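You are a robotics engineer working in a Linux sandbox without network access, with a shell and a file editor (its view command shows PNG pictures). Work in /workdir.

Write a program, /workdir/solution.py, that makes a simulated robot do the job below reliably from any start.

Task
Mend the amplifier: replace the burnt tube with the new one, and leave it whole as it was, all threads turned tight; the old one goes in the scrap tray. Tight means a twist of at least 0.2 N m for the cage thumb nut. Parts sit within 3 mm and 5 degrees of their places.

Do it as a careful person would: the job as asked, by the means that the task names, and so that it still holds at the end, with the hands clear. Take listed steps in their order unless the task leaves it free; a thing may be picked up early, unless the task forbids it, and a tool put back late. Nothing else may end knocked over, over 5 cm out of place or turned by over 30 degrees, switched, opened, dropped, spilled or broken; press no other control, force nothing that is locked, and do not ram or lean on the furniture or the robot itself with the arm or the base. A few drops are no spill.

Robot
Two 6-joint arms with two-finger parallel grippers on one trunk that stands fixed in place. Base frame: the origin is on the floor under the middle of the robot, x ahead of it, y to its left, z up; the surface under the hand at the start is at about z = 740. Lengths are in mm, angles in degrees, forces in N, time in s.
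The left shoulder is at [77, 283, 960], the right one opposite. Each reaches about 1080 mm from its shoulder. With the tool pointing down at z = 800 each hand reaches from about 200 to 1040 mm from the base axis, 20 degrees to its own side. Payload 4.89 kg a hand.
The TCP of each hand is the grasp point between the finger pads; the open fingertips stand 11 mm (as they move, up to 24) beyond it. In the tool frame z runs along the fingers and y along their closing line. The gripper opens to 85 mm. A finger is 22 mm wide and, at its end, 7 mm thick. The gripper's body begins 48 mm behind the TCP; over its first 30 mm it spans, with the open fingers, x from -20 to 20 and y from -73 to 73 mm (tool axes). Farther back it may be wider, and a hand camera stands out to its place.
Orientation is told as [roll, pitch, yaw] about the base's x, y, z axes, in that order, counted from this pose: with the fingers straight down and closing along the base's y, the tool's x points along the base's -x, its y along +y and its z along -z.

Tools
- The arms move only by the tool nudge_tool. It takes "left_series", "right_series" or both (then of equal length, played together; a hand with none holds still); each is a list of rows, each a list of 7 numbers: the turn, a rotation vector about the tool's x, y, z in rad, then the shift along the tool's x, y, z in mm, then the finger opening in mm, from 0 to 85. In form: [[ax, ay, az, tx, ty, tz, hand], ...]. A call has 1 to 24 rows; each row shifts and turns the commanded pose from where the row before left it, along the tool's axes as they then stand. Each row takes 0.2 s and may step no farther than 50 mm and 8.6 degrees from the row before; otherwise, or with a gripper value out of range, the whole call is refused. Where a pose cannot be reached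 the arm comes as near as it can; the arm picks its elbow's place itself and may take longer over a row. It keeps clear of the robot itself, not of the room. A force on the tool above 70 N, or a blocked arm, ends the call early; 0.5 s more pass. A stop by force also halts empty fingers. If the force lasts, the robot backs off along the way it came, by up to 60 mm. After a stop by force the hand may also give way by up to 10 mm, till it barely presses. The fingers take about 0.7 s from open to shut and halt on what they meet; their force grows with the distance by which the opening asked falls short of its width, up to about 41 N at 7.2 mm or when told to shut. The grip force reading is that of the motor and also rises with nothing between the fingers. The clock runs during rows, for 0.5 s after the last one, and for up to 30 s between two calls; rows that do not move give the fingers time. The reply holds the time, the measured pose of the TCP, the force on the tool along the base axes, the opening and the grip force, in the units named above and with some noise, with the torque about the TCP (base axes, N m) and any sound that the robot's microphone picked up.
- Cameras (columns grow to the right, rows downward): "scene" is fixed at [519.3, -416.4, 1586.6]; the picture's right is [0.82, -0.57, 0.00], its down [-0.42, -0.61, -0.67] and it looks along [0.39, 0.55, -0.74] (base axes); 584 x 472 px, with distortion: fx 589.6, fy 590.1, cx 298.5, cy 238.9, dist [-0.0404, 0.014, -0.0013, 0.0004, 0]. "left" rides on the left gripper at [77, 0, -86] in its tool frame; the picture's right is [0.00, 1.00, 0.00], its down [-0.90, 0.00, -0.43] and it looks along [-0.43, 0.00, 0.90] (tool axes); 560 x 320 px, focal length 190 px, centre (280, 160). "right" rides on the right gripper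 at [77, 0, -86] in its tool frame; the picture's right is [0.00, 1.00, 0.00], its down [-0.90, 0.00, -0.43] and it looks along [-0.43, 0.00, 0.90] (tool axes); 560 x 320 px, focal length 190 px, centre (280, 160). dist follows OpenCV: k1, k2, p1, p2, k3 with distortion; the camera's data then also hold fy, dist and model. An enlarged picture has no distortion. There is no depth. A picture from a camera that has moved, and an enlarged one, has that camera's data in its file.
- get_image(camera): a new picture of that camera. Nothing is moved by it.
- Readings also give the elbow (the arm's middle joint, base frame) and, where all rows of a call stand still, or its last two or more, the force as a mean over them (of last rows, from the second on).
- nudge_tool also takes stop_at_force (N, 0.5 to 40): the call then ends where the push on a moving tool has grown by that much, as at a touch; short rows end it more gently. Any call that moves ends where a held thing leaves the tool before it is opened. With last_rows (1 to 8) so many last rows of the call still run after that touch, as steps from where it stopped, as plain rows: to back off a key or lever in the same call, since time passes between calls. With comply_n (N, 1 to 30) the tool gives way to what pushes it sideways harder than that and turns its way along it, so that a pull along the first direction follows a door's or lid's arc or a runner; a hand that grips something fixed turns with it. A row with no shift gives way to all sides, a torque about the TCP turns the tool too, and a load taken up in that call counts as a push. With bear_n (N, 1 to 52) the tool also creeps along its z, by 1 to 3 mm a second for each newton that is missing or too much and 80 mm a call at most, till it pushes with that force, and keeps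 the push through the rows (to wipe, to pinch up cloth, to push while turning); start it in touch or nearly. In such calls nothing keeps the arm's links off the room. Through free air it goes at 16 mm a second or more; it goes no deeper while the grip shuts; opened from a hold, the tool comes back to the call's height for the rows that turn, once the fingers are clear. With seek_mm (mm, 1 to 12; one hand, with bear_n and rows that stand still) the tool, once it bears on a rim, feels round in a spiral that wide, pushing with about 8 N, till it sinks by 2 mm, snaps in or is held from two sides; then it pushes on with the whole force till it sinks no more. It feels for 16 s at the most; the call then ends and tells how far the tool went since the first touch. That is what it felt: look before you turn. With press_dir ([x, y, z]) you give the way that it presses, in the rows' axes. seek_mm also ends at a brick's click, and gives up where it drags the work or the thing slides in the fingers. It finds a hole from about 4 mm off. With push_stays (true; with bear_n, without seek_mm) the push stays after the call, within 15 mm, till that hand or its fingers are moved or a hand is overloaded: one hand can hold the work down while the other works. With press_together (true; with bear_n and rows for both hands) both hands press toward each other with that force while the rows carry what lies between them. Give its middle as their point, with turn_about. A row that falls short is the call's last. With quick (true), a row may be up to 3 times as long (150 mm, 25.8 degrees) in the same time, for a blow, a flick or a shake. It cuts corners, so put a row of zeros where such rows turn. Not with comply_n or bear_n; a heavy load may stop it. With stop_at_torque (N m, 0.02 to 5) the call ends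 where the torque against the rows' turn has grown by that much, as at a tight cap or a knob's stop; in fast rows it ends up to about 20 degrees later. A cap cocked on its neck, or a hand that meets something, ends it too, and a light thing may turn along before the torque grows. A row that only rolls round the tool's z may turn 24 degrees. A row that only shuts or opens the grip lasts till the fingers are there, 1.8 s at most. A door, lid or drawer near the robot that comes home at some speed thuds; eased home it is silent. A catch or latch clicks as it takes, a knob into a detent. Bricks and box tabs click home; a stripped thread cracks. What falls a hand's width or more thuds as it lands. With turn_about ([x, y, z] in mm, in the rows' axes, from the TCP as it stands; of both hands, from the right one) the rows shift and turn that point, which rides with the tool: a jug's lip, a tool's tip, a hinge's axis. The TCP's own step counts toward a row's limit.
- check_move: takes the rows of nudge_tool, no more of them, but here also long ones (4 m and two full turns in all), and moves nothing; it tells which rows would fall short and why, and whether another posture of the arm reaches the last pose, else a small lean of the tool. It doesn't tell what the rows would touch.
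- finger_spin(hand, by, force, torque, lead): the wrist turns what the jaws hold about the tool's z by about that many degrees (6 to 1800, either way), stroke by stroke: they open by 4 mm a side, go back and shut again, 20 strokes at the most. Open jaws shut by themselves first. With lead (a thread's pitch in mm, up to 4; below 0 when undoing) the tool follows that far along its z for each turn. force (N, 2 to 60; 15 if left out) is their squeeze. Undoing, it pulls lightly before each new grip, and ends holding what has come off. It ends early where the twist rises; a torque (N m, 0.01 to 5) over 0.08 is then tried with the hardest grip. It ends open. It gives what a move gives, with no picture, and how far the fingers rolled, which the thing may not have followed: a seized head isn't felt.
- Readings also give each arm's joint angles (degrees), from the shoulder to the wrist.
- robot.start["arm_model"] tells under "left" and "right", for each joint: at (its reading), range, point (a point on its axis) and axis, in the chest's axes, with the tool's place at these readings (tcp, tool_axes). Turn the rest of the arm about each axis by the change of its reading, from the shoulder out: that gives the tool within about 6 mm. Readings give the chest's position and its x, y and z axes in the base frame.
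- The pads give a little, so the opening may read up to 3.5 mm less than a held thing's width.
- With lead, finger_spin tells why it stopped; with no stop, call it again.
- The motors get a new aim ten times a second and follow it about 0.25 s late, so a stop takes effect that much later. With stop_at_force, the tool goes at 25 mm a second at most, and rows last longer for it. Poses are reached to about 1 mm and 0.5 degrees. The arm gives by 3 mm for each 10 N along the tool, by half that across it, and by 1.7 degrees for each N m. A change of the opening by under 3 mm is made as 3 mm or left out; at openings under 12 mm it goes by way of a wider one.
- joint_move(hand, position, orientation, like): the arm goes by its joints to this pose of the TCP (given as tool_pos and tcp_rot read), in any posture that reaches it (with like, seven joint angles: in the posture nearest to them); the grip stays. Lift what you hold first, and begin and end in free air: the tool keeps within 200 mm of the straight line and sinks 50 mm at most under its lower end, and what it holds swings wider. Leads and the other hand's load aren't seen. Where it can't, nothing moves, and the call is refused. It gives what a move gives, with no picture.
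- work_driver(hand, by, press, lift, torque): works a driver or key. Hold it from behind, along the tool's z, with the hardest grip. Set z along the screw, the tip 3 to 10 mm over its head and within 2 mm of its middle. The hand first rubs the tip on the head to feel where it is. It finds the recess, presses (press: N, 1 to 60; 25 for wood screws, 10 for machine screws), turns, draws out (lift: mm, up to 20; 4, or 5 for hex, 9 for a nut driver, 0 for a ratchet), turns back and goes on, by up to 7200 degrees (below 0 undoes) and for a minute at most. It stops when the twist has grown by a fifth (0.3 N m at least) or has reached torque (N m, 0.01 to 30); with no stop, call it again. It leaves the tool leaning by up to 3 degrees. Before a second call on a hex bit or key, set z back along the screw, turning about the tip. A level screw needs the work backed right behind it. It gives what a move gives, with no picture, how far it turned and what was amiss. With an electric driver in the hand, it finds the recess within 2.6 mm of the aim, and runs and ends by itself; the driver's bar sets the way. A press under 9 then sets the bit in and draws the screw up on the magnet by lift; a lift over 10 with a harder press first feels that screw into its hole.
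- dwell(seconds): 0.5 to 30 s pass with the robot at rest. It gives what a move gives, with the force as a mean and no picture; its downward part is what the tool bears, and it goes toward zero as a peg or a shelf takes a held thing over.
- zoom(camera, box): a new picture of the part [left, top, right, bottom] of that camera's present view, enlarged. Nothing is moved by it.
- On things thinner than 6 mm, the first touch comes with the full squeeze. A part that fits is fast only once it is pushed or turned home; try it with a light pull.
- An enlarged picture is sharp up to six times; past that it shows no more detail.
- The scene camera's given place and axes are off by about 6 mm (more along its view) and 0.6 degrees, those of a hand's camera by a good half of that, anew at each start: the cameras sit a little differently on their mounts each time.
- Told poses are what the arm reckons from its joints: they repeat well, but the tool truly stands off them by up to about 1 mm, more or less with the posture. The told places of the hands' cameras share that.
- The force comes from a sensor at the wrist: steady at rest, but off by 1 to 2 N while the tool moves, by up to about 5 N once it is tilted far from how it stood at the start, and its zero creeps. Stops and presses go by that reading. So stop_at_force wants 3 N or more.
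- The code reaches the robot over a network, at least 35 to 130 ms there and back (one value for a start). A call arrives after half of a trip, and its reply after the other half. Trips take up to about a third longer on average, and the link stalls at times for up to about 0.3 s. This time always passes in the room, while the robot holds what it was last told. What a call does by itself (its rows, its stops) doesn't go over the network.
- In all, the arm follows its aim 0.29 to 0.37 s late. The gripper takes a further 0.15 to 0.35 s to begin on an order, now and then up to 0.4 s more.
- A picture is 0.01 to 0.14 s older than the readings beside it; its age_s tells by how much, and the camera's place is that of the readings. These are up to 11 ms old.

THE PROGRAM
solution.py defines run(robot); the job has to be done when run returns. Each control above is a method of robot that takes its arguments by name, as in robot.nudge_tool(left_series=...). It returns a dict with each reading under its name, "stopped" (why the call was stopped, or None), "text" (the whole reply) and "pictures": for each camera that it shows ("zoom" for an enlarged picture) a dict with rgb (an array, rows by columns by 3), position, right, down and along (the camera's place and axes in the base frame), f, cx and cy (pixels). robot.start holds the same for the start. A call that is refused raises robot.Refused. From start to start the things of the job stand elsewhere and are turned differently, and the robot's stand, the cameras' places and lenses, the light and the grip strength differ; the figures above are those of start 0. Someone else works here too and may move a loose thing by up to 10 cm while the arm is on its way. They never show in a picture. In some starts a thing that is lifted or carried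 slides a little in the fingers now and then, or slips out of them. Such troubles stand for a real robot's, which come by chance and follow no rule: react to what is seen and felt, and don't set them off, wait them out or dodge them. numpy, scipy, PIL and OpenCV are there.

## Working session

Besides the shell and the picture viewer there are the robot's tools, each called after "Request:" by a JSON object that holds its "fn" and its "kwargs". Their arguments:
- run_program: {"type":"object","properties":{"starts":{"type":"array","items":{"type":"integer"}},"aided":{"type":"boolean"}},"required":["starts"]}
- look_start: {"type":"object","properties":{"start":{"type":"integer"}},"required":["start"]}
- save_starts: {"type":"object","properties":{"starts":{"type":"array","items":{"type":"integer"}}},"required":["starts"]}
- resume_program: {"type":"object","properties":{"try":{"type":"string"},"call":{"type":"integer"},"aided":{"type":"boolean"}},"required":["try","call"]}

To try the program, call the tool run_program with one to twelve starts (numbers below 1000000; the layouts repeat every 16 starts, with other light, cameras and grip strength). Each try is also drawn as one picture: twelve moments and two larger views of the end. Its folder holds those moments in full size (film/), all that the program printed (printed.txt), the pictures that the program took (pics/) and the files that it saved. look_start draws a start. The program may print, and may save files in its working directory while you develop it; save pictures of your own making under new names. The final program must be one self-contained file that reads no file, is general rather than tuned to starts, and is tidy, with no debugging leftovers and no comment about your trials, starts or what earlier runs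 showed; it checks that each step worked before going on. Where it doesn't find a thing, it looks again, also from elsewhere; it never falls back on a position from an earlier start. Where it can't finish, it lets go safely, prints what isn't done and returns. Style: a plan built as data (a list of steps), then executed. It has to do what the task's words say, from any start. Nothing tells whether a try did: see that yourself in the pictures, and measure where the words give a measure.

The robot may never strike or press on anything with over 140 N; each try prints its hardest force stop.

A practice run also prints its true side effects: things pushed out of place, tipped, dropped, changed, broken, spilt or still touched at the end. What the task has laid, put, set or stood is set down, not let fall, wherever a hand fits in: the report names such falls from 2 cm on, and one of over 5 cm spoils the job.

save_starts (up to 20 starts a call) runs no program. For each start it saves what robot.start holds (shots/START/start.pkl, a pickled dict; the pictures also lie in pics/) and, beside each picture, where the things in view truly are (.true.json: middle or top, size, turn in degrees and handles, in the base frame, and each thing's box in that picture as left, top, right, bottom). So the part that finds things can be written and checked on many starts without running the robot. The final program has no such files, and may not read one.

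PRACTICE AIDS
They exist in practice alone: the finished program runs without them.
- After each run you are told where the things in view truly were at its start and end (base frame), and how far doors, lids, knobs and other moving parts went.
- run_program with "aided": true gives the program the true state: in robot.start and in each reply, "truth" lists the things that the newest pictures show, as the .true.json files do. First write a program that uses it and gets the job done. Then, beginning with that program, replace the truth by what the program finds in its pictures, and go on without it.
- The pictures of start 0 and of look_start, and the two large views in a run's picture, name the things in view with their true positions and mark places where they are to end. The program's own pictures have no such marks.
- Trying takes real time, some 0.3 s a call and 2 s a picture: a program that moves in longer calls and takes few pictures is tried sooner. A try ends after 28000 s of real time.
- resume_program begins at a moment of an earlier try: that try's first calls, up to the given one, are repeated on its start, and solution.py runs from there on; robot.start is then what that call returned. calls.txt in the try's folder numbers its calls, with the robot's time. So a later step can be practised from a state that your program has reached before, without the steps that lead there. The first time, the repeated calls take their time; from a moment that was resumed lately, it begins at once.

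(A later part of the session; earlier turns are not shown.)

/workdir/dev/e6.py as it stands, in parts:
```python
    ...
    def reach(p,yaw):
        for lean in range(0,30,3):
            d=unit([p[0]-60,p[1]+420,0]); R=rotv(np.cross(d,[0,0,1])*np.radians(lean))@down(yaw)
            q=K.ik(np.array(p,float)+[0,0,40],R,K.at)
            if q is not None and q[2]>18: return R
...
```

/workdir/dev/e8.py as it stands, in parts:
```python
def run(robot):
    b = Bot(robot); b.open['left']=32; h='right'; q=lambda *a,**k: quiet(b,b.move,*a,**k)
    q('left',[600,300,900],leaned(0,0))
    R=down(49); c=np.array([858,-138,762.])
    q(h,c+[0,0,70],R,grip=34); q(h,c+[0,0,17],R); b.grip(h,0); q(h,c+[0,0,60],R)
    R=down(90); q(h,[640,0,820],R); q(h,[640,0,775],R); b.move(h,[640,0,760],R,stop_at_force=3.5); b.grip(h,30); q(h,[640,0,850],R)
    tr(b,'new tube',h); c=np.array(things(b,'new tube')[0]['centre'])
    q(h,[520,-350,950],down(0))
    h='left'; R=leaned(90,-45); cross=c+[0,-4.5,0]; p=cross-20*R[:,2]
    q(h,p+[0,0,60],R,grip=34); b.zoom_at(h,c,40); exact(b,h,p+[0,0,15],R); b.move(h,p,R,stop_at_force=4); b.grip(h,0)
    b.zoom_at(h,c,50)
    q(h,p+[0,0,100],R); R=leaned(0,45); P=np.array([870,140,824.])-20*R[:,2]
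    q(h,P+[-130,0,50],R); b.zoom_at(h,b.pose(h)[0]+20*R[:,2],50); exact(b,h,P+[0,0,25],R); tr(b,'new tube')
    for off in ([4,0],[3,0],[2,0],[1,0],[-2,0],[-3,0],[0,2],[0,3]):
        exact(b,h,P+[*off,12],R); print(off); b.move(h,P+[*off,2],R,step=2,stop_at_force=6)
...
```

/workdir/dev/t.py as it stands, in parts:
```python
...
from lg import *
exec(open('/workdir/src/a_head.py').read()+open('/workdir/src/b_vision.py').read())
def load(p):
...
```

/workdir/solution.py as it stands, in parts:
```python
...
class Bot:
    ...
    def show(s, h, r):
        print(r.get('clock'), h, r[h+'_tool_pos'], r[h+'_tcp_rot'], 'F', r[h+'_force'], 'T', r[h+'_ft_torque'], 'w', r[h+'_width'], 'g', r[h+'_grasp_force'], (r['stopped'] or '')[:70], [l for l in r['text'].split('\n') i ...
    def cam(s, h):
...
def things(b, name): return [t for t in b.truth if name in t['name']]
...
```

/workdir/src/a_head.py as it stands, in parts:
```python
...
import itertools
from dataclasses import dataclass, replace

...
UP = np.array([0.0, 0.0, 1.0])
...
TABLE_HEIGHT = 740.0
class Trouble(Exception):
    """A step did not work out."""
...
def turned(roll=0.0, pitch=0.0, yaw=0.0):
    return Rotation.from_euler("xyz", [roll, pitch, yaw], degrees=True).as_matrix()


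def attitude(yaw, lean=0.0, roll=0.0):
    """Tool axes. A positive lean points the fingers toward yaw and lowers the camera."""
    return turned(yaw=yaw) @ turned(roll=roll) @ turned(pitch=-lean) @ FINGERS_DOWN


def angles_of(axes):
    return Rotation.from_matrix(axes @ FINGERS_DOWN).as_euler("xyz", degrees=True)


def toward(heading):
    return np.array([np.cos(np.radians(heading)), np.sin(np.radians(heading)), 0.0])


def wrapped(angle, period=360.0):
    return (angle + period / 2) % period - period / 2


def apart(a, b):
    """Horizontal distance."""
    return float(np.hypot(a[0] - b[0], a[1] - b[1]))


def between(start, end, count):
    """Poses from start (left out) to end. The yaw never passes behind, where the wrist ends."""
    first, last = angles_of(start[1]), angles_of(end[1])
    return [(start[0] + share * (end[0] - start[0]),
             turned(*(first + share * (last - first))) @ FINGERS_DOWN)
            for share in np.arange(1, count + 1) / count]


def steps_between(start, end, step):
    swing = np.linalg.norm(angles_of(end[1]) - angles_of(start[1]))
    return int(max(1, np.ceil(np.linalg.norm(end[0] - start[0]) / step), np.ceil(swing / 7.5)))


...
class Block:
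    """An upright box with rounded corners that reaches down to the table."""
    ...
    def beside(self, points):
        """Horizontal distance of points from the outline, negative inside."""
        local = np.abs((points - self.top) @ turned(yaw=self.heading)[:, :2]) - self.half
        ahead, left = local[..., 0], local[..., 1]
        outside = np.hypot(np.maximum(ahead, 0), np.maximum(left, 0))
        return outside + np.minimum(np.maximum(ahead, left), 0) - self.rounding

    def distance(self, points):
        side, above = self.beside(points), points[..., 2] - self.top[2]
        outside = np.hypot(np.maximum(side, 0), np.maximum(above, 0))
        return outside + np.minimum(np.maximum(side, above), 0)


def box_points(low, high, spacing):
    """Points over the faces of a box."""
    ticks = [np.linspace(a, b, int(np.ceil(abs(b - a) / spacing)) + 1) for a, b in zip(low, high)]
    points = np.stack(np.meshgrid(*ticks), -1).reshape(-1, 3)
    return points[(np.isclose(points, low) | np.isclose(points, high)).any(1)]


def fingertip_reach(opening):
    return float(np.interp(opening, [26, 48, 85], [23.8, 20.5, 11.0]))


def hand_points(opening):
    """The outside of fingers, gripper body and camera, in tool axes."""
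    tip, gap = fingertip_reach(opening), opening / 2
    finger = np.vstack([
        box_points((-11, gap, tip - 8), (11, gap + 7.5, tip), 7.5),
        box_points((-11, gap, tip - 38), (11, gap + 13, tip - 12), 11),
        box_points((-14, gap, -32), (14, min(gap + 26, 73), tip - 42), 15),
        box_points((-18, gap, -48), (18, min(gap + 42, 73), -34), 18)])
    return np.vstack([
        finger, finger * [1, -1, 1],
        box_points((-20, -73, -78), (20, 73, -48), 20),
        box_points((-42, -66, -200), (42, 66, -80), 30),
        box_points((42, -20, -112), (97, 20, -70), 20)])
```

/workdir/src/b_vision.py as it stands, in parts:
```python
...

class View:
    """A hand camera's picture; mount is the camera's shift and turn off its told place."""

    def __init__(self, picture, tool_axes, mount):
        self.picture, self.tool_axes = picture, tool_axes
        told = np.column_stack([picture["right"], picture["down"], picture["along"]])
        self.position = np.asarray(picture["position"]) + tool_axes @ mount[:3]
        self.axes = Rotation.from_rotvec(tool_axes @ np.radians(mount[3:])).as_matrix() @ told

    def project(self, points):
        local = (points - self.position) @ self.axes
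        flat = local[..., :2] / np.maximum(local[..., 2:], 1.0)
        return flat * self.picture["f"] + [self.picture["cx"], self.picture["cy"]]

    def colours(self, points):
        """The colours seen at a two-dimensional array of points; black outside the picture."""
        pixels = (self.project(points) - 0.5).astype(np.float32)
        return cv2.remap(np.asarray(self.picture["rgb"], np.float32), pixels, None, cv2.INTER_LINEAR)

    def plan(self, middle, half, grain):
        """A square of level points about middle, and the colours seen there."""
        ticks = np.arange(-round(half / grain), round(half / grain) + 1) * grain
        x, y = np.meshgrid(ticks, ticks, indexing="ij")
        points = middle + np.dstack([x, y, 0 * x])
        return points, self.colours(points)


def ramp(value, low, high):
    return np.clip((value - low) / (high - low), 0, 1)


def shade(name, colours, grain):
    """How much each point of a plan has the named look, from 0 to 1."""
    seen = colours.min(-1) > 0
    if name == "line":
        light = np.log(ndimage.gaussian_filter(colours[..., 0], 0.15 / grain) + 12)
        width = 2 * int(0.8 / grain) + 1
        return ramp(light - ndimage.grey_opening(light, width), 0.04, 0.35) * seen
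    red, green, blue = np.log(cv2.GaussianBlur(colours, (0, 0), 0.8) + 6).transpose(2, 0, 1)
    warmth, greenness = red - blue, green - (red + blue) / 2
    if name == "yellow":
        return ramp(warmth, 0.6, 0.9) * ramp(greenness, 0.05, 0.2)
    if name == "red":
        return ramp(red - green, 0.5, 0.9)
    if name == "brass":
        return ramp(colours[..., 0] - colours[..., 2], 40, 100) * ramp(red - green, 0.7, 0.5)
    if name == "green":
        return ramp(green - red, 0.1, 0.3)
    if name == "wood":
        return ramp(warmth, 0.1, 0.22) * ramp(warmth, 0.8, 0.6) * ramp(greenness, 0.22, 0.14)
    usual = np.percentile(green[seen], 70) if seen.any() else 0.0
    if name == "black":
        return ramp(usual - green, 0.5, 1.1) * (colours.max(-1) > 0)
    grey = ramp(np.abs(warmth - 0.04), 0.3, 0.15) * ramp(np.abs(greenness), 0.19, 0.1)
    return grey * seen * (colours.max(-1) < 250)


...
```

View /workdir/pics/m.png

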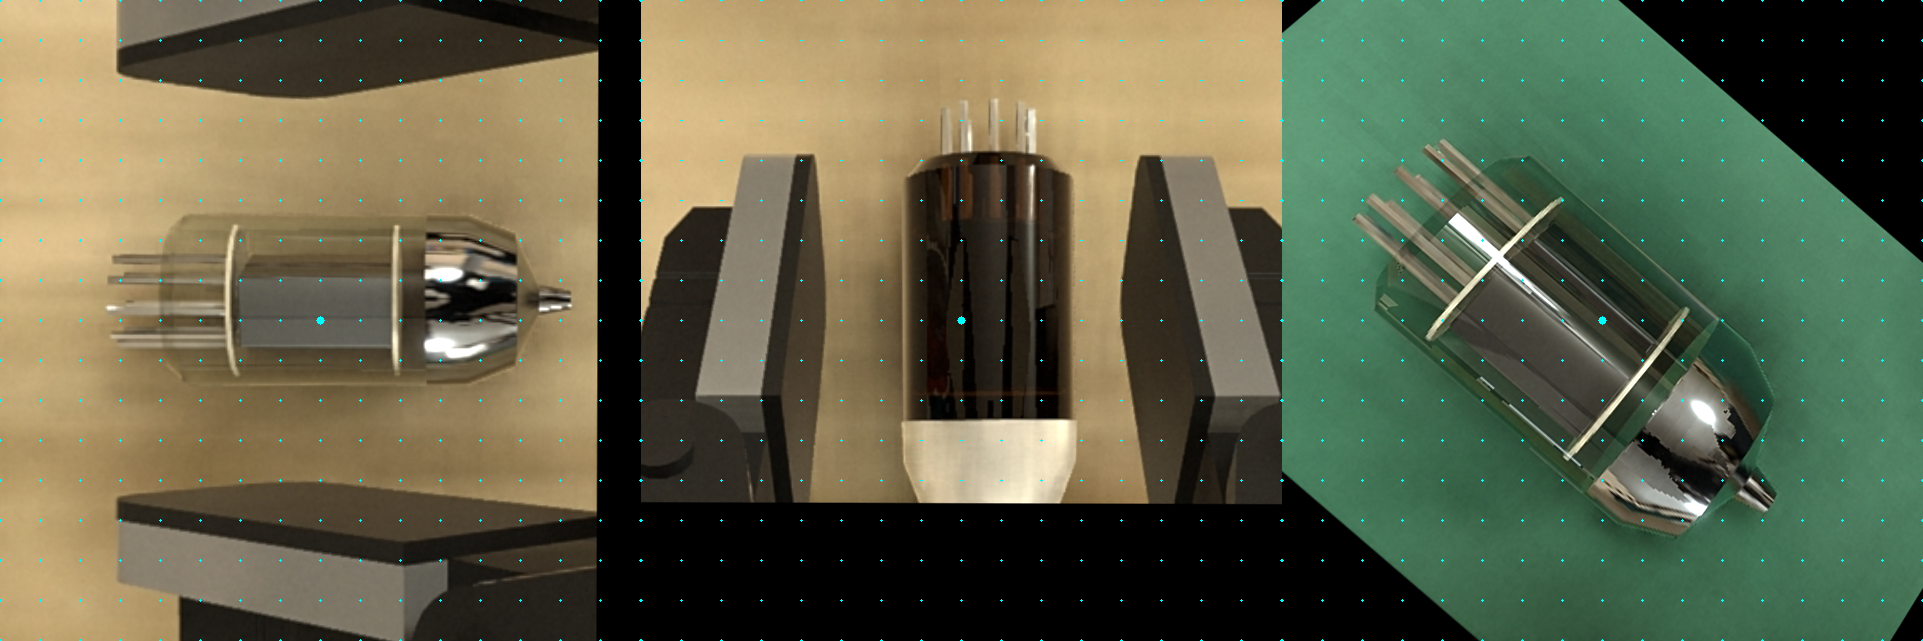

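```bash
cd /workdir/src; python3 - <<'EOF'
s=open('b_vision.py').read()
s=s.replace('''class View:
    """A hand camera's picture; mount is the camera's shift and turn off its told place."""

    def __init__(self, picture, tool_axes, mount):
        self.picture, self.tool_axes = picture, tool_axes
''','''class View:
    """A hand camera's picture.

    mount is the camera's shift and turn off its told place, gains its white balance.
    """

    def __init__(self, picture, tool_axes, mount, gains):
        self.picture, self.tool_axes, self.gains = picture, tool_axes, gains
''')
s=s.replace('''        return cv2.remap(np.asarray(self.picture["rgb"], np.float32), pixels, None, cv2.INTER_LINEAR)
''','''        rgb = np.float32(self.picture["rgb"]) + 1
        return cv2.remap(rgb, pixels, None, cv2.INTER_LINEAR) * np.float32(self.gains)
''')
s=s.replace('''    return grey * seen * (colours.max(-1) < 250)
''','''    return grey * seen
''')
s=s.replace('''    seen = colours.min(-1) > 0
''','''    seen = colours[..., 0] > 0
''').replace("* (colours.max(-1) > 0)","* seen")
s=s.replace('''    grey = ramp(np.abs(warmth - 0.04), 0.3, 0.15) * ramp(np.abs(greenness), 0.19, 0.1)
    return grey * seen
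''','''    return ramp(np.abs(warmth - 0.04), 0.27, 0.15) * ramp(np.abs(greenness), 0.19, 0.1) * seen
''')
open('b_vision.py','w').write(s)
EOF
cat > c_arm.py <<'EOF'

# ---------------------------------------------------------------------------- one arm

class Arm:
    """Moves one arm, feels with it and looks through its camera."""

    CAMERA = np.array([77.0, 0.0, -86.0])
    JOINTS = [0, 1, 3, 4, 5, 6]

    def __init__(self, robot, hand):
        self.robot, self.hand, self.reading = robot, hand, robot.start
        self.aim, self.opening = self.pose, 85.0
        self.load, self.heard = None, ""
        self.mount, self.gains = np.zeros(6), np.ones(3)
        model = robot.start["arm_model"][hand]
        chest, origin = np.array(robot.start["chest axes"]).T, robot.start["chest position"]
        self.rest, self.limits = (np.array(model[key])[self.JOINTS] for key in ("at", "range"))
        self.hinges = np.array(model["point"])[self.JOINTS] @ chest.T + origin
        self.spindles = np.array(model["axis"])[self.JOINTS] @ chest.T
        self.rest_pose = (chest @ model["tcp"] + origin, chest @ np.array(model["tool_axes"]).T)

    def read(self, name):
        return np.asarray(self.reading[f"{self.hand}_{name}"], float)

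    @property
    def pose(self):
        return self.read("tool_pos"), turned(*self.read("tcp_rot")) @ FINGERS_DOWN

    def joints_for(self, position, axes):
        """Joint angles for a pose, or None where it is not comfortably in reach."""
        joints = self.rest.copy()
        joints[5] = np.clip(joints[5] - angles_of(axes)[2], -170, 170)
        for _ in range(40):
            turn, shift, hinges, spindles = np.eye(3), np.zeros(3), [], []
            for hinge, spindle, angle in zip(self.hinges, self.spindles, joints - self.rest):
                hinges.append(turn @ hinge + shift)
                spindles.append(turn @ spindle)
                own = cv2.Rodrigues(spindle * np.radians(angle))[0]
                turn, shift = turn @ own, shift + turn @ (hinge - own @ hinge)
            tool = turn @ self.rest_pose[0] + shift
            twist = cv2.Rodrigues(axes @ (turn @ self.rest_pose[1]).T)[0].ravel()
            error = np.r_[position - tool, 300 * twist]
            if np.linalg.norm(error) < 0.5:
                room = np.minimum(joints - self.limits[:, 0], self.limits[:, 1] - joints)
                return joints if room.min() > 5 and room[2] > 12 else None
            slope = np.hstack([np.cross(spindles, tool - np.array(hinges)), 300 * np.array(spindles)])
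            step = np.degrees(np.linalg.solve(slope @ slope.T + 30 * np.eye(6), slope @ error))
            joints = np.clip(joints + step * min(1, 20 / np.abs(step).max()), *self.limits.T)
        return None

    def reaches(self, position, axes, headroom=0.0):
        return abs(angles_of(axes)[2]) < 165 and all(
            self.joints_for(position + lift * UP, axes) is not None for lift in {headroom, 0.0})

    def play(self, rows, **stops):
        """Runs rows of nudge_tool and tells whether they were stopped."""
        self.heard = ""
        for first in range(0, len(rows), 24):
            series = [[float(value) for value in row] for row in rows[first:first + 24]]
            self.reading = self.robot.nudge_tool(**{f"{self.hand}_series": series}, **stops)
            self.heard += " ".join(line for line in self.reading["text"].split("\n")
                                   if line.startswith("heard"))
            if self.reading["stopped"]:
                self.aim = self.pose
                return True
        return False

    def follow(self, poses, step=40.0, **stops):
        """Goes through the poses in straight lines and tells whether it was stopped."""
        rows = []
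        for goal in poses:
            for position, axes in between(self.aim, goal, steps_between(self.aim, goal, step)):
                here, own = self.aim
                rows.append([*Rotation.from_matrix(own.T @ axes).as_rotvec(),
                             *(own.T @ (position - here)), self.opening])
                self.aim = position, axes
        if not stops:
            rows.append([0] * 6 + [self.opening])
        return self.play(rows, **stops)

    def shift(self, by, step=40.0):
        return self.follow([(self.aim[0] + by, self.aim[1])], step)

    def settle(self, position, axes):
        """Goes to a pose in free air and takes out what is left of the error."""
        self.follow([(position, axes)])
        for _ in range(2):
            reached, own = self.pose
            if np.linalg.norm(reached - position) < 0.35:
                break
            self.aim = position + 0.7 * (reached - position), own
            self.follow([(position, axes)])

    def feel(self, position, force=4.0):
        """Goes slowly toward a place and tells whether it touched something on the way."""
        return self.follow([(position, self.aim[1])], 4.0, stop_at_force=force)

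    def grip(self, opening):
        self.opening = opening
        self.play([[0] * 6 + [opening]])

    def spin(self, angle, step=23.5, **stops):
        """Rolls the wrist, clockwise as seen from behind, and tells whether it was stopped."""
        count = int(np.ceil(abs(angle) / step))
        self.aim = self.aim[0], self.aim[1] @ turned(yaw=angle)
        return self.play([[0, 0, np.radians(angle / count), 0, 0, 0, self.opening]] * count, **stops)

    def view(self, picture):
        return View(picture, self.pose[1], self.mount, self.gains)

    def look(self):
        return self.view(self.robot.get_image(camera=self.hand)["pictures"][self.hand])

    def zoom(self, point, half):
        """An enlarged picture that takes in half a width of so many mm about the point."""
        position, axes = self.pose
        told = self.robot.start["pictures"][self.hand]
        rest = turned(*self.robot.start[f"{self.hand}_tcp_rot"]) @ FINGERS_DOWN
        now = {key: axes @ rest.T @ told[key] for key in ("right", "down", "along")}
        wide = self.view({**told, **now, "position": position + axes @ self.CAMERA})
        pixels = wide.project(point + half * np.array([toward(a) for a in range(0, 360, 30)]))
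        size = np.array(told["rgb"].shape[1::-1], float)
        span = size * np.clip((np.ptp(pixels, axis=0) / size).max(), 1 / 6, 0.9)
        corner = np.clip((pixels.min(0) + pixels.max(0) - span) / 2, 0, size - span)
        box = [float(edge) for edge in (*corner, *(corner + span))]
        return self.view(self.robot.zoom(camera=self.hand, box=box)["pictures"]["zoom"])

    def calibrate(self, sightings, marks):
        """Fits the camera's mount and fixed marks to (mark's number, view, place seen)."""
        pixels = [view.project(seen) for _, view, seen in sightings]

        def misses(guess):
            errors = [guess[:3] / 4.0, guess[3:6] / 0.5, (guess[8::3] - marks[:, 2]) / 5.0]
            for (number, view, seen), pixel in zip(sightings, pixels):
                trial = View(view.picture, view.tool_axes, guess[:6], self.gains)
                scale = np.linalg.norm(seen - view.position) / view.picture["f"] / 0.3
                errors.append((trial.project(guess[6:].reshape(-1, 3)[number]) - pixel) * scale)
            return np.concatenate(errors)

        fit = optimize.least_squares(misses, np.r_[self.mount, marks.ravel()], loss="soft_l1",
                                     f_scale=2.0)
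        self.mount = fit.x[:6]
        return fit.x[6:].reshape(-1, 3)

EOF
```

```text
(no output)
```

```bash
cd /workdir; grep -n "new tube" runs/010_start0/printed.txt | tail -3 | cut -c1-200; cd src; python3 - <<'EOF'
s=open('a_head.py').read()
i=s.index('def hand_points(opening):')
s=s[:i]+'''def hand_boxes(opening):
    """Boxes round fingers, gripper body and camera, in tool axes: (low, high, point spacing)."""
    tip, gap = fingertip_reach(opening), opening / 2
    finger = [((-11, gap, tip - 8), (11, gap + 7.5, tip), 7.5),
              ((-11, gap, tip - 38), (11, gap + 13, tip - 12), 11),
              ((-14, gap, -32), (14, min(gap + 26, 73), tip - 42), 15),
              ((-18, gap, -48), (18, min(gap + 42, 73), -34), 18)]
    mirrored = [((a[0], -b[1], a[2]), (b[0], -a[1], b[2]), spacing) for a, b, spacing in finger]
    return finger + mirrored + [((-20, -73, -78), (20, 73, -48), 20),
                                ((-42, -66, -200), (42, 66, -80), 30),
                                ((42, -20, -112), (97, 20, -70), 20)]


def ring(middle, radius):
    return middle + radius * np.array([toward(angle) for angle in range(0, 360, 30)])

'''
s=s.replace('''        return outside + np.minimum(np.maximum(side, above), 0)

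''','''        return outside + np.minimum(np.maximum(side, above), 0)

    def points(self, height, spacing=20.0):
        """Points over the faces of the top part, so many mm high."""
        half = np.add(self.half, self.rounding)
        local = box_points((*-half, -height), (*half, 0), spacing)
        return self.top + local @ turned(yaw=self.heading).T

''')
s=s.replace("from dataclasses import dataclass, replace","from dataclasses import dataclass")
open('a_head.py','w').write(s)

s=open('b_vision.py').read()
s=s.replace('''        self.picture, self.tool_axes, self.gains = picture, tool_axes, gains
''','''        self.picture, self.tool_axes, self.gains = picture, tool_axes, gains
        self.hidden = np.zeros(np.shape(picture["rgb"])[:2], np.uint8)
''')
s=s.replace('''    def colours(self, points):
        """The colours seen at a two-dimensional array of points; black outside the picture."""
        pixels = (self.project(points) - 0.5).astype(np.float32)
        rgb = np.float32(self.picture["rgb"]) + 1
''','''    def hide(self, points):
        """Leaves out the part of the picture that a body with these points covers."""
        points = points[(points - self.position) @ self.axes[:, 2] > 10]
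        if len(points):
            cv2.fillConvexPoly(self.hidden, cv2.convexHull(np.int32(self.project(points))), 1)

    def colours(self, points):
        """The colours seen at a two-dimensional array of points; zero where nothing is seen."""
        pixels = (self.project(points) - 0.5).astype(np.float32)
        rgb = (np.float32(self.picture["rgb"]) + 1) * (1 - self.hidden)[..., None]
''')
s+='''
def spots(view, middle, half, name, size):
    """Places within half of middle where a patch of that shade and size shows, best first."""
    grain = 1.5
    points, colours = view.plan(middle, half, grain)
    seen = ndimage.minimum_filter(colours[..., 0], 5) > 0
    look = shade(name, colours, grain) * seen
    blur = size / grain / 3
    blob = ndimage.gaussian_filter(look, blur) - ndimage.gaussian_filter(look, 2.5 * blur)
    peaks = (blob == ndimage.maximum_filter(blob, int(size / grain) | 1)) & (blob > 0.06)
    return list(points[peaks][np.argsort(-blob[peaks])])

'''
open('b_vision.py','w').write(s)

s=open('c_arm.py').read()
s=s.replace("self.load, self.heard = None, \"\"","self.hold, self.heard = None, \"\"")
s=s.replace('''        model = robot.start["arm_model"][hand]
''','''        self.first_picture, self.first_axes = robot.start["pictures"][hand], self.pose[1]
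        model = robot.start["arm_model"][hand]
''')
s=s.replace('''        self.heard = ""
        for first''','''        for first''')
s=s.replace('''        joints = self.rest.copy()
''','''        joints, before = self.rest.copy(), np.inf
''').replace('''            if np.linalg.norm(error) < 0.5:
                room = np.minimum(joints - self.limits[:, 0], self.limits[:, 1] - joints)
                return joints if room.min() > 5 and room[2] > 12 else None
''','''            miss = np.linalg.norm(error)
            if miss < 0.5:
                room = np.minimum(joints - self.limits[:, 0], self.limits[:, 1] - joints)
                return joints if room.min() > 5 and room[2] > 12 else None
            if miss > 0.98 * before:
                break
            before = miss
''')
i=s.index('    def spin(self'); j=s.index('    def calibrate(self')
s=s[:i]+'''    def rolling(self, angle, step):
        """Rows that roll the wrist, clockwise as seen from behind."""
        count = int(np.ceil(abs(angle) / step))
        self.aim = self.aim[0], self.aim[1] @ turned(yaw=angle)
        return [[0, 0, np.radians(angle / count), 0, 0, 0, self.opening]] * count

    def spin(self, angle, step=23.5, **stops):
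        return self.play(self.rolling(angle, step), **stops)

    def regrip(self, opening, angle, advance):
        """Opens, rolls the wrist back, moves along the fingers and shuts again."""
        self.opening = opening
        rows = [[0] * 6 + [opening], *self.rolling(angle, 23.5), [0] * 5 + [advance, opening]]
        self.aim, self.opening = (self.aim[0] + advance * self.aim[1][:, 2], self.aim[1]), 0.0
        self.play(rows + [[0] * 7])

    def points(self, opening):
        """The outside of the hand and of what it holds, in tool axes."""
        parts = [box_points(*box) for box in hand_boxes(opening)]
        return np.vstack(parts + ([self.hold.points] if self.hold else []))

    def view(self, picture):
        return View(picture, self.pose[1], self.mount, self.gains)

    def preview(self, position, axes):
        """The geometry of a picture taken from that pose."""
        change = axes @ self.first_axes.T
        camera = {key: change @ self.first_picture[key] for key in ("right", "down", "along")}
        camera["position"] = position + axes @ self.CAMERA
        return View({**self.first_picture, **camera}, axes, self.mount, self.gains)

    def sees(self, position, axes, points):
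        """Whether the points would show from that pose, above or between the open fingers."""
        column, row = self.preview(position, axes).project(points).T
        aside = np.abs(column - self.first_picture["cx"])
        return bool(np.all((row > 2) & (aside < 270) & (row < np.where(aside < 50, 280, 185))))

    def look(self):
        """A whole picture, with the hand itself left out."""
        view = self.view(self.robot.get_image(camera=self.hand)["pictures"][self.hand])
        position, axes = self.pose
        for low, high, spacing in hand_boxes(self.opening)[:-1]:
            corners = box_points(np.subtract(low, 6), np.add(high, 6), spacing)
            view.hide(position + corners @ axes.T)
        return view

    def zoom(self, points):
        """An enlarged picture that takes in the points."""
        pixels = self.preview(*self.pose).project(points)
        size = np.array(np.shape(self.first_picture["rgb"])[1::-1], float)
        span = size * np.clip((np.ptp(pixels, axis=0) / size).max(), 1 / 6, 0.9)
        corner = np.clip((pixels.min(0) + pixels.max(0) - span) / 2, 0, size - span)
        box = [float(edge) for edge in (*corner, *(corner + span))]
        return self.view(self.robot.zoom(camera=self.hand, box=box)["pictures"]["zoom"])

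    def balance(self, wood):
        """Sets the camera's white balance by the bare table round that place."""
        colours = self.view(self.first_picture).plan(wood, 90, 3)[1].reshape(-1, 3) / self.gains
        self.gains = np.array([155, 134, 106]) / np.median(colours[colours[:, 0] > 0], axis=0)

'''+s[j:]
open('c_arm.py','w').write(s)
EOF
cat > d_things.py <<'EOF'

# ---------------------------------------------------------------------------- the things

@dataclass(frozen=True)
class Kind:
    """Size and looks of a thing as it rests on a level surface."""
    half: tuple              # half length and half width, less the rounding
    rounding: float
    height: float
    rise: float              # height of the point called its middle
    shade: str
    distance: float          # from which the camera measures it
    disc: tuple = None       # radius, hole and tint of a round top face, or else
    pattern: tuple = None    # its strips for fit_pattern
    least: float = 0.0       # the score that the pattern has to reach

    @property
    def radius(self):
        return float(np.hypot(*self.half)) + self.rounding

    @property
    def width(self):
        return 2 * (self.half[1] + self.rounding)


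def outline(name, length, width, band):
    """The pattern of a plain rectangle of one shade."""
    end, side = length / 2, width / 2
    return ((name, 0.5, -end + 8, end - 8, side - band, side),
            (name, -0.5, -end + 8, end - 8, side, side + band),
            (name, 0.25, -end, -end + band, 0, side - 8), (name, -0.25, -end - band, -end, 0, side - 8),
            (name, 0.25, end - band, end, 0, side - 8), (name, -0.25, end, end + band, 0, side - 8))


NUT = Kind((0, 0), 13, 13, 13, "brass", 140, disc=(12.2, 3.8, (1, 0, -0.5)))
CAN = Kind((0, 0), 14, 62, 62, "red", 140, disc=(13.8, -1, (1, -1, 0)))
STAND = Kind((0, 0), 18, 12, 12, "wood", 150, disc=(18, 6.2, (1, 0, -0.5)))
CAGE = Kind((90, 26), 0, 73, 73, "grey", 170, pattern=outline("grey", 180, 52, 4), least=0.5)
TRAY = Kind((57, 37), 8, 28, 28, "yellow", 200, pattern=outline("yellow", 130, 90, 5), least=0.45)
NEW_TUBE = Kind((21, 3), 8, 22, 11, "grey", 150, least=0.55, pattern=(
    ("line", 0.25, -11.1, -9.9, 0, 8), ("line", 0.25, 9.9, 11.1, 0, 8),          # mica rings
    ("line", -0.5, -9, 9, 0, 8), ("grey", 0.3, -9, 9, 0, 5),                     # plate
    ("line", 0.2, -26, -13, 0, 6), ("grey", -0.2, -26, -13, 6.5, 11),            # pins
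    ("grey", 0.3, 14, 23, 0, 8), ("grey", -0.3, -20, 24, 12, 15)))               # dome, around
BURNT_TUBE = Kind((21, 3), 8, 22, 11, "black", 150, least=0.5, pattern=(
    ("black", 0.8, -18, 13, 0, 10.5), ("black", -0.5, -18, 13, 11.5, 15),        # sooted glass
    ("black", -0.3, 14.5, 22, 0, 8), ("grey", 0.2, 14.5, 23, 0, 8),              # white top
    ("line", 0.3, -27, -21.5, 0, 6)))                                            # pins


@dataclass(eq=False)
class Thing:
    name: str
    kind: Kind
    middle: np.ndarray = None
    heading: float = 0.0
    home: np.ndarray = None      # its middle when fitted in the amplifier
    fitted: bool = False

    def block(self):
        kind = self.kind
        return Block(self.middle + (kind.height - kind.rise) * UP, self.heading, kind.half, kind.rounding)

    def measure(self, view, guess, reach):
        """Its middle and heading as the view shows them near guess, or None."""
        if self.kind.disc:
            fit = fit_disc(view, guess, *self.kind.disc, reach)
            return (fit[0], self.heading) if fit and abs(fit[1] / self.kind.disc[0] - 1) < 0.13 else None
        grain = 0.3 if self.kind.radius < 50 else 0.8
        middle, heading, score = fit_pattern(view, guess, self.kind.pattern, reach, grain)
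        return (middle, heading) if score > self.kind.least else None


@dataclass
class Hold:
    """How a thing sits in the hand, in tool axes."""
    thing: Thing
    middle: np.ndarray
    axes: np.ndarray
    points: np.ndarray

EOF
cat > e_bench.py <<'EOF'

# ---------------------------------------------------------------------------- the bench

class Bench:
    """Both arms, and what is known of the things before them.

    The amplifier's frame has its origin on the chassis under the burnt tube; at() takes places
    as (ahead, left, up) from there.
    """

    NUT_TOP, MAT, TABLE = 86.0, -49.0, -60.0
    FIXED = (  # middle of the top, half length and half width
        ((0, 0, TABLE), (2000, 2000)),      # table
        ((70, 0, MAT), (140, 380)),         # repair board
        ((25, 0, 0), (75, 125)),            # chassis
        ((-56, -88, -8), (10, 30)),         # knob and switch
        ((70, 0, 56), (30, 110)),           # transformers
        ((0, 0, NUT_TOP), (26, 90)))        # cage, or the tubes and posts under it
    REST = {"left": (560.0, 400.0, 980.0), "right": (520.0, -350.0, 980.0)}

    def __init__(self, robot):
        self.left, self.right = Arm(robot, "left"), Arm(robot, "right")
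        self.origin, self.heading, self.resting = None, 0.0, set()
        self.things = {name: Thing(name, kind) for name, kind in (
            ("left nut", NUT), ("right nut", NUT), ("cage", CAGE), ("can", CAN), ("tray", TRAY),
            ("stand", STAND), ("burnt tube", BURNT_TUBE), ("new tube", NEW_TUBE))}

    def at(self, ahead, left, up):
        return self.origin + turned(yaw=self.heading) @ [ahead, left, up]

    def place_amplifier(self, nuts):
        """Sets the amplifier's frame and its parts by the tops of the left and the right nut."""
        across = nuts[0] - nuts[1]
        self.heading = np.degrees(np.arctan2(-across[0], across[1]))
        self.origin = np.mean(nuts, axis=0) - self.NUT_TOP * UP
        homes = {"left nut": nuts[0], "right nut": nuts[1], "cage": self.at(0, 0, 73),
                 "can": self.at(0, 0, 64), "burnt tube": self.at(0, 0, 28.5)}
        for name, home in homes.items():
            thing = self.things[name]
            thing.home, thing.middle, thing.heading, thing.fitted = home, home, self.heading + 90, True
        self.things["new tube"].home = homes["burnt tube"]

    def fixed(self):
        if self.origin is None:
            return []
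        return [Block(self.at(*top), self.heading, half) for top, half in self.FIXED]

    def loose(self, but=None):
        held = [arm.hold.thing for arm in (self.left, self.right) if arm.hold]
        return [thing for thing in self.things.values()
                if thing.middle is not None and not thing.fitted and thing not in (but, *held)]

    def blocks(self, but=None):
        return self.fixed() + [thing.block() for thing in self.loose(but)]

    def resting_at(self, thing, place):
        """The thing's middle when it rests on table, board or chassis at that place."""
        floor = max(block.top[2] for block in self.fixed()[:3] if block.beside(place) < 0)
        return np.array([place[0], place[1], floor + thing.kind.rise])

    # ---- moving

    def choose(self, arm, options, opening, room, blocks, headroom=0.0, test=None):
        """The cheapest of (cost, position, axes) within reach; each mm less room costs extra."""
        points, best = arm.points(opening), (np.inf, None, None)
        for cost, position, axes in sorted(options, key=lambda option: option[0]):
            if cost >= best[0]:
                break
            if test and not test(position, axes):
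                continue
            placed = position + points @ axes.T
            lack = max(0.0, room - min(block.distance(placed).min() for block in blocks))
            cost += 8 * lack / room
            if lack < room and cost < best[0] and arm.reaches(position, axes, headroom):
                best = cost, position, axes
        if best[1] is None:
            raise Trouble(f"the {arm.hand} hand finds no room to get there")
        return best[1:]

    def travel(self, arm, position, axes, opening=None):
        """Goes to a pose over whatever is in the way; it rises and sinks straight."""
        if opening is None:
            opening = arm.opening
        points = arm.points(arm.hold.thing.kind.width if arm.hold else max(opening, arm.opening))
        goal, blocks = (position, axes), self.blocks()
        way = [arm.aim, *between(arm.aim, goal, steps_between(arm.aim, goal, 25))]
        lifts = []
        for place, own in way:
            placed = place + points @ own.T
            lows = [block.top[2] - placed[block.beside(placed) < 18, 2].min(initial=np.inf)
                    for block in blocks]
            lifts.append(max(0.0, max(lows, default=-np.inf) + 14))
        lifts = ndimage.maximum_filter1d(lifts, 3, mode="nearest")
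        way = [(place + lift * UP, own) for (place, own), lift in zip(way, lifts)] + [goal]
        stopped = lifts[0] > 1 and arm.follow(way[:1], 25)
        if not stopped:
            arm.opening = opening
            stopped = arm.follow(way[1:])
        self.check_hold(arm)
        if stopped or np.linalg.norm(arm.pose[0] - position) > 6:
            arm.aim = arm.pose
            raise Trouble(f"the {arm.hand} hand did not get through")

    def rest(self, arm):
        if arm not in self.resting:
            self.travel(arm, np.array(self.REST[arm.hand]), attitude(0), 85.0)
            self.resting.add(arm)

    def use(self, arm):
        """Clears the bench for one arm."""
        self.rest(self.right if arm is self.left else self.left)
        self.resting.discard(arm)
        return arm

    # ---- looking

    def aim_camera(self, arm, point, radius, distance, yaw=None, lean=0.0, slant=0.0):
        """Brings the camera to that distance from a point, slanted so far from straight above."""
        if yaw is None:
            yaw = angles_of(arm.aim[1])[2]
        options, tilts = [], (0, -12, 12, -24, 24)
        for turn, tip, roll, more in itertools.product(range(-180, 180, 30), tilts, tilts, (0, 40, 80)):
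            axes = attitude(yaw + turn, lean + tip, roll)
            camera = point + turned(0, -slant, yaw + turn) @ UP * (distance + more)
            cost = abs(turn) / 45 + np.hypot(tip, roll) / 12 + more / 40
            options.append((cost, camera - axes @ arm.CAMERA, axes))
        pose = self.choose(arm, options, 85, 15, self.blocks(),
                           test=lambda position, axes: arm.sees(position, axes, ring(point, radius)))
        self.travel(arm, *pose, 85.0)

    def guesses(self, arm, thing, around):
        """Where to look for a thing: where it was, then what shows in wider pictures."""
        if thing.middle is not None:
            around = thing.middle
            yield around
        for ahead, left, yaw in ((0, 0, 0), (-110, 0, 60), (-40, -130, -40), (-40, 130, 40)):
            middle = self.at(0, 0, self.MAT + 0.6 * thing.kind.height)
            middle[:2] = around[:2] + (ahead, left)
            try:
                self.aim_camera(arm, middle, 20, 270, self.heading + yaw, slant=15)
            except Trouble:
                continue
            view = arm.look()
            for block in self.fixed()[2:] + [other.block() for other in self.loose(thing)]:
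                view.hide(block.points(block.top[2] - self.at(0, 0, self.MAT)[2]))
            places = spots(view, middle, 230, thing.kind.shade, thing.kind.width)
            if thing.kind is STAND:
                places = [place for place in places if self.fixed()[1].beside(place) < -20]
            for place in places[:3]:
                yield self.resting_at(thing, place)

    def find(self, arm, thing, around=None, yaw=None, lean=0.0):
        """Measures a loose thing from straight above, and searches for it where it has gone."""
        radius, close = thing.kind.radius, 5 + thing.kind.width / 10
        for guess in self.guesses(arm, thing, around):
            for _ in range(3):
                try:
                    self.aim_camera(arm, guess, min(radius + 3, 75), thing.kind.distance, yaw, lean)
                except Trouble:
                    break
                reach = 14 + radius / 4
                fit = thing.measure(arm.zoom(ring(guess, radius + reach)), guess, reach)
                if fit is None:
                    break
                middle = self.resting_at(thing, fit[0])
                if np.linalg.norm(middle - guess) < close:
                    thing.middle, thing.heading = middle, fit[1]
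                    return
                guess = middle
        raise Trouble(f"the {thing.name} is not to be seen")

    def calibrate(self, arm, things, views):
        """Looks at fixed discs from many sides; returns where they are and corrects the camera."""
        sightings = []
        for number, yaw, lean, slant in views:
            thing = things[number]
            self.aim_camera(arm, thing.middle, 24, 150, self.heading + yaw, lean, slant)
            view = arm.zoom(ring(thing.middle, 36))
            fit = thing.measure(view, thing.middle, 20)
            if fit:
                sightings.append((number, view, fit[0]))
        if len(sightings) < len(views) - 2:
            raise Trouble(f"the {things[0].name} does not show clearly")
        return arm.calibrate(sightings, np.array([thing.middle for thing in things]))

    # ---- taking and putting

    def check_hold(self, arm):
        if arm.hold and arm.read("width") < arm.hold.thing.kind.width - 6:
            thing, arm.hold = arm.hold.thing, None
            if not thing.fitted:
                thing.middle = self.resting_at(thing, arm.pose[0])
            raise Trouble(f"the {thing.name} has slipped from the fingers")

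    def grasp(self, arm, thing, position, axes, opening, own_axes=None):
        before = position - 36 * axes[:, 2]
        self.travel(arm, before, axes, opening)
        arm.settle(before, axes)
        if arm.feel(position, 5) and np.linalg.norm(arm.pose[0] - position) > 3:
            arm.follow([(before, axes)])
            raise Trouble(f"the fingers met something on the way to the {thing.name}")
        position, axes = arm.pose
        arm.grip(0.0)
        if abs(arm.read("width") - thing.kind.width + 0.8) > 3:
            arm.grip(opening)
            raise Trouble(f"the fingers missed the {thing.name}")
        level = turned(yaw=thing.heading)
        own_axes = level if own_axes is None else own_axes
        middle = axes.T @ (thing.middle - position) * [1, 0, 1]
        shape = (thing.block().points(thing.kind.height) - thing.middle) @ level
        arm.hold = Hold(thing, middle, axes.T @ own_axes, middle + shape @ own_axes.T @ axes)

    def release(self, arm):
        width, arm.hold = arm.hold.thing.kind.width, None
        arm.grip(width + (8 if width < 25 else 12))

    def pick_upright(self, arm, thing):
        """Takes a loose nut, can or cage from above."""
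        self.find(arm, thing, yaw=self.heading + 90 if thing.kind is not CAGE else thing.heading - 90)
        yaws = range(-180, 180, 30) if thing.kind.disc else (0, 180)
        if thing.kind is CAGE:
            thing.heading = self.heading + 90 + wrapped(thing.heading - self.heading - 90, 180)
        position = thing.middle + GRIP_ABOVE_TOP[thing.kind] * UP
        options = [(abs(turn) / 90, position, attitude(thing.heading + turn)) for turn in yaws]
        opening = thing.kind.width + 14
        pose = self.choose(arm, options, opening, 2.5, self.blocks(thing), 40)
        self.grasp(arm, thing, *pose, opening)

    def pick_lying(self, arm, thing):
        """Takes a lying tube from above, leaning as far as its neighbours ask."""
        self.find(arm, thing)
        options = []
        for turn, lean, roll in itertools.product((0, 180), range(-30, 31, 10), range(-24, 25, 8)):
            axes = attitude(thing.heading + turn, lean, roll)
            swing = abs(wrapped(thing.heading + turn - angles_of(arm.aim[1])[2]))
            for slide, depth in itertools.product(range(-9, 10, 3), (7, 5, 3)):
                crossing = thing.middle + slide * toward(thing.heading)
                cost = swing / 500 + abs(lean) / 25 + abs(roll) / 20 + abs(slide) / 7 + (7 - depth) / 4
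                options.append((cost, crossing - (fingertip_reach(0) - depth) * axes[:, 2], axes))
        pose = self.choose(arm, options, 30, 3.5, self.blocks(thing), 50)
        self.grasp(arm, thing, *pose, 30.0)

    def set_down(self, arm, middle, axes):
        """Lowers the held thing till it is borne and lets go; False if the place is taken."""
        hold = arm.hold
        position = middle - axes @ hold.middle
        self.travel(arm, position + 26 * UP, axes)
        arm.feel(position - 8 * UP)
        self.check_hold(arm)
        if arm.pose[0][2] - position[2] > 16:
            return False
        own = axes @ hold.axes
        hold.thing.middle, hold.thing.heading = middle, np.degrees(np.arctan2(own[1, 0], own[0, 0]))
        self.release(arm)
        arm.shift(-30 * axes[:, 2] * abs(axes[2, 1]) + 40 * UP, 15)
        return True

    def laying_options(self, arm, middle, headings):
        """(cost, position, axes) for laying the held tube level, rolled about its own axis."""
        options = []
        for (number, heading), roll in itertools.product(enumerate(headings), range(-40, 41, 4)):
            axes = turned(yaw=heading) @ turned(roll=roll) @ arm.hold.axes.T
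            options.append((number / 10 + 4 * abs(axes[2, 1]), middle - axes @ arm.hold.middle, axes))
        return options

    def park(self, arm):
        """Sets the held thing down at the first of its parking places that is free."""
        thing = arm.hold.thing
        for ahead, left in PARKING[thing.kind]:
            middle = self.resting_at(thing, self.at(ahead, left, 0))
            parked = Block(middle, self.heading + 90, thing.kind.half, thing.kind.rounding)
            room = 60 if thing.kind in (NEW_TUBE, BURNT_TUBE) else 30
            if any(parked.beside(other.block().points(1)).min() < room for other in self.loose()):
                continue
            if thing.kind in (NEW_TUBE, BURNT_TUBE):
                options = self.laying_options(arm, middle, [self.heading + 90])
                axes = min(options, key=lambda option: option[0])[2]
            elif thing.kind is NUT:
                axes = attitude(self.heading + 90)
            else:
                axes = turned(yaw=self.heading + 90) @ arm.hold.axes.T
            if self.set_down(arm, middle, axes):
                return
        raise Trouble(f"there is no free place for the {thing.name}")

    def pull_out(self, arm):
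        """Draws the held can or tube straight up off its socket."""
        thing, arm.heard = arm.hold.thing, ""
        arm.shift(32 * UP, 3)
        if "pop" in arm.heard or (arm.read("width") > 10 and abs(arm.read("force")[2]) < 6):
            thing.fitted = False
        self.check_hold(arm)
        if thing.fitted:
            raise Trouble(f"the {thing.name} does not come off")

    def feel_in(self, arm, seat, axes, rim, spacing, above):
        """Lowers the held thing onto its seat; where it lands on the rim, it tries all round.

        rim is how much higher it then stops, above the height from which it goes by feel.
        """
        across = axes[:, 1]
        along = np.cross(across, UP)
        grid = [(spacing * (i + j % 2 / 2), spacing * 0.87 * j)
                for i, j in itertools.product(range(-6, 7), range(-2, 3))]
        grid.sort(key=lambda offset: np.hypot(offset[0], 2 * offset[1]))
        self.travel(arm, seat + above * UP, axes)
        hover, stops = above, []
        for ahead, aside in grid[:40]:
            place = seat + ahead * along + aside * across
            arm.settle(place + hover * UP, axes)
            arm.feel(place - 5 * UP)
            self.check_hold(arm)
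            height = arm.pose[0][2] - seat[2]
            if height < rim / 2:
                return
            stops.append((height, place))
            hover = max(height for height, _ in stops[-6:]) + 2.5
            arm.shift((hover - height) * UP)
            low = [stop for stop in stops if stop[0] < 2.5 * rim]
            if low and np.ptp([height for height, _ in low]) > 0.7 * rim:
                place = min(low, key=lambda stop: stop[0])[1]
                arm.settle(place + hover * UP, axes)
                arm.feel(place - 5 * UP)
                if arm.pose[0][2] - seat[2] < max(stop[0] for stop in low) - rim / 2:
                    return
                arm.shift((seat[2] + hover - arm.pose[0][2]) * UP)
                stops = []
        raise Trouble(f"the {arm.hold.thing.name} does not find its seat")

    def press_home(self, arm):
        """Pushes the held can or tube down till it snaps in, and lets go."""
        thing = arm.hold.thing
        for _ in range(14):
            if "snap" in arm.heard or arm.read("force")[2] > 48 or arm.shift(-3 * UP, 1.5):
                break
        arm.shift((arm.pose[0][2] - arm.aim[0][2]) * UP)
        if "snap" not in arm.heard:
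            raise Trouble(f"the {thing.name} does not snap in")
        thing.middle, thing.fitted = thing.home, True
        self.release(arm)

    def let_go(self):
        """Frees both hands: what they carry is parked, or else set down where it is."""
        for arm in (self.left, self.right):
            try:
                self.check_hold(arm)
                if arm.hold and not arm.hold.thing.fitted:
                    self.park(arm)
            except Trouble:
                if arm.hold:
                    arm.feel(arm.pose[0] - 250 * UP)
                    arm.hold.thing.middle = self.resting_at(arm.hold.thing, arm.pose[0])
            if arm.hold:
                self.release(arm)


GRIP_ABOVE_TOP = {NUT: 13.4, CAN: -4.0, CAGE: -5.0}
TUBE_PLACES = ((-210, -140), (-210, -40), (-210, -240), (-270, -90), (-270, -190))
PARKING = {  # (ahead, left) in the amplifier's frame
    NUT: ((-25, 200), (-25, 290), (45, 320), (45, 180)),
    CAN: ((50, 245), (50, 330), (50, 180), (-25, 340)),
    CAGE: ((-160, 230), (-240, 230), (-160, 330)),
    NEW_TUBE: TUBE_PLACES, BURNT_TUBE: TUBE_PLACES}

EOF
cat > f_steps.py <<'EOF'

# ---------------------------------------------------------------------------- the steps

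NUT_SPACING, THREAD_PITCH, THREAD_LENGTH = 148.0, 1.0, 6.8
STROKE, TIGHT = 300.0, 0.36


def measure_amplifier(bench):
    """Finds the two nuts, and by them the amplifier and the left camera's true mount."""
    arm = bench.left
    for hand in (bench.left, bench.right):
        hand.balance(np.array([660.0, hand.pose[0][1] / 2, TABLE_HEIGHT]))
    bench.use(arm)
    for x, y, yaw in ((800, 190, 0), (780, 300, -25), (760, 90, 0), (680, 190, 0)):
        arm.follow([(np.array([x, y, TABLE_HEIGHT + 280]), attitude(yaw, 10))])
        middle = np.array([x + 40, y, TABLE_HEIGHT + bench.NUT_TOP - bench.TABLE])
        places = spots(arm.look(), middle, 230, "brass", NUT.width)[:6]
        pairs = [pair for pair in itertools.combinations(places, 2) if abs(apart(*pair) - NUT_SPACING) < 12]
        if pairs:
            break
    else:
        raise Trouble("the thumb nuts are not to be seen")
    bench.place_amplifier(sorted(pairs[0], key=lambda place: -place[1]))
    views = ((0, 0, 35, 55), (0, -60, 0, 29), (0, -130, 0, 0), (0, 0, -35, -5), (0, 60, 0, 29),
             (0, 140, 0, 29), (1, 90, 0, 0), (1, 30, 0, 29), (1, -60, 0, 29))
    nuts = bench.calibrate(arm, [bench.things["left nut"], bench.things["right nut"]], views)
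    if abs(apart(*nuts) - NUT_SPACING) > 2:
        raise Trouble("the thumb nuts were not measured well")
    nuts[:, 2] = nuts[:, 2].mean()
    bench.place_amplifier(nuts)


def survey_supplies(bench):
    """Corrects the right camera by the tube stand, and finds the tray and the new tube."""
    arm, stand = bench.use(bench.right), bench.things["stand"]
    bench.find(arm, stand, bench.at(-20, -220, 0))
    views = ((0, 120, 0, 0), (0, 60, 0, 29), (0, 30, 35, 50), (0, 0, -30, 0), (0, -60, 0, 29),
             (0, -130, 0, 0), (0, -20, 0, 0))
    stand.middle = bench.calibrate(arm, [stand], views)[0]
    bench.find(arm, bench.things["tray"], bench.at(30, -260, 0))
    bench.find(arm, bench.things["new tube"], bench.at(-40, -220, 0))


def stroke_middle(arm, place):
    """The yaw about which the wrist has room for a whole stroke."""
    joints = arm.joints_for(place, attitude(0))
    if joints is None:
        raise Trouble("the nut is out of reach")
    return float(np.clip(joints[5], -12, 12))


def undo_nut(bench, name):
    arm, nut = bench.use(bench.left), bench.things[name]
    if not nut.fitted:
        return
    position = nut.home + GRIP_ABOVE_TOP[NUT] * UP
    bench.grasp(arm, nut, position, attitude(stroke_middle(arm, position) - STROKE / 2), 36.0)
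    lead = THREAD_PITCH * STROKE / 360
    for stroke in range(1, 16):
        if arm.spin(-STROKE):
            raise Trouble(f"the {name} does not turn")
        if stroke * lead > THREAD_LENGTH - 0.5:
            slack = arm.read("force")[2]
            arm.shift(4 * UP, 2)
            if slack - arm.read("force")[2] < 2.5:
                break
        height = position[2] + min(stroke * lead, THREAD_LENGTH)
        arm.regrip(36.0, STROKE, arm.aim[0][2] - height)
    else:
        raise Trouble(f"the {name} does not come off")
    arm.shift(12 * UP, 4)
    bench.check_hold(arm)
    nut.fitted = False
    bench.park(arm)


def take_off_cage(bench):
    arm, cage = bench.use(bench.left), bench.things["cage"]
    if cage.fitted:
        bench.grasp(arm, cage, cage.home + GRIP_ABOVE_TOP[CAGE] * UP, attitude(cage.heading), 68.0)
        if arm.feel(arm.aim[0] + 20 * UP, 15):
            raise Trouble("the cage is caught")
        cage.fitted = False
        bench.park(arm)


def take_off_can(bench):
    arm, can = bench.use(bench.left), bench.things["can"]
    if can.fitted:
        bench.grasp(arm, can, can.home + GRIP_ABOVE_TOP[CAN] * UP, attitude(can.heading), 42.0)
        bench.pull_out(arm)
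        bench.park(arm)


def slanted_grip(middle, up_the_tube, axes):
    """Where the hand holds a tube at 45 degrees, so that it can both stand and lie."""
    return middle - 4.5 * up_the_tube - 21.5 * axes[:, 2]


def pull_burnt_tube(bench):
    arm, tube = bench.use(bench.left), bench.things["burnt tube"]
    if tube.fitted:
        axes = attitude(bench.heading, 45)
        bench.grasp(arm, tube, slanted_grip(tube.home, UP, axes), axes, 29.0, turned(0, -90, bench.heading))
        bench.pull_out(arm)
        bench.park(arm)


def scrap_burnt_tube(bench):
    arm, tube, tray = bench.use(bench.right), bench.things["burnt tube"], bench.things["tray"]
    bench.find(arm, tray)
    bench.pick_lying(arm, tube)
    middle = tray.middle + (4 + tube.kind.rise - TRAY.rise) * UP
    headings = [tray.heading + turn for turn in (0, 180, 30, 210, -30, 150, 60, 240, -60, 120, 90, 270)]
    raised = [(cost, position + 40 * UP, axes) for cost, position, axes in bench.laying_options(arm, middle, headings)]
    axes = bench.choose(arm, raised, 30, 8, bench.blocks(), 25)[1]
    if not bench.set_down(arm, middle, axes):
        raise Trouble("something is in the way in the tray")


def fetch_new_tube(bench):
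    arm = bench.use(bench.right)
    bench.pick_lying(arm, bench.things["new tube"])
    bench.park(arm)


def plug_in_new_tube(bench):
    arm, tube = bench.use(bench.left), bench.things["new tube"]
    bench.find(arm, tube, yaw=tube.heading, lean=-25)
    axes = attitude(tube.heading, -45)
    bench.grasp(arm, tube, slanted_grip(tube.middle, toward(tube.heading), axes), axes, 34.0)
    axes, arm.heard = attitude(bench.heading, 45), ""
    bench.feel_in(arm, tube.home - axes @ arm.hold.middle, axes, 7.0, 1.4, 18.0)
    bench.press_home(arm)


def put_on_can(bench):
    arm, can = bench.use(bench.left), bench.things["can"]
    bench.pick_upright(arm, can)
    axes, arm.heard = attitude(bench.heading + 90), ""
    bench.feel_in(arm, can.home - axes @ arm.hold.middle, axes, 8.0, 1.8, 66.0)
    bench.press_home(arm)


def put_on_cage(bench):
    arm, cage = bench.use(bench.left), bench.things["cage"]
    bench.pick_upright(arm, cage)
    axes = attitude(bench.heading + 90)
    bench.feel_in(arm, cage.home - axes @ arm.hold.middle, axes, 14.0, 1.6, 95.0)
    cage.middle, cage.fitted = cage.home, True
    bench.release(arm)


def screw_on_nut(bench, name):
    arm, nut = bench.use(bench.left), bench.things[name]
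    bench.pick_upright(arm, nut)
    position = nut.home + GRIP_ABOVE_TOP[NUT] * UP
    first = stroke_middle(arm, position) + STROKE / 2
    axes = attitude(first)
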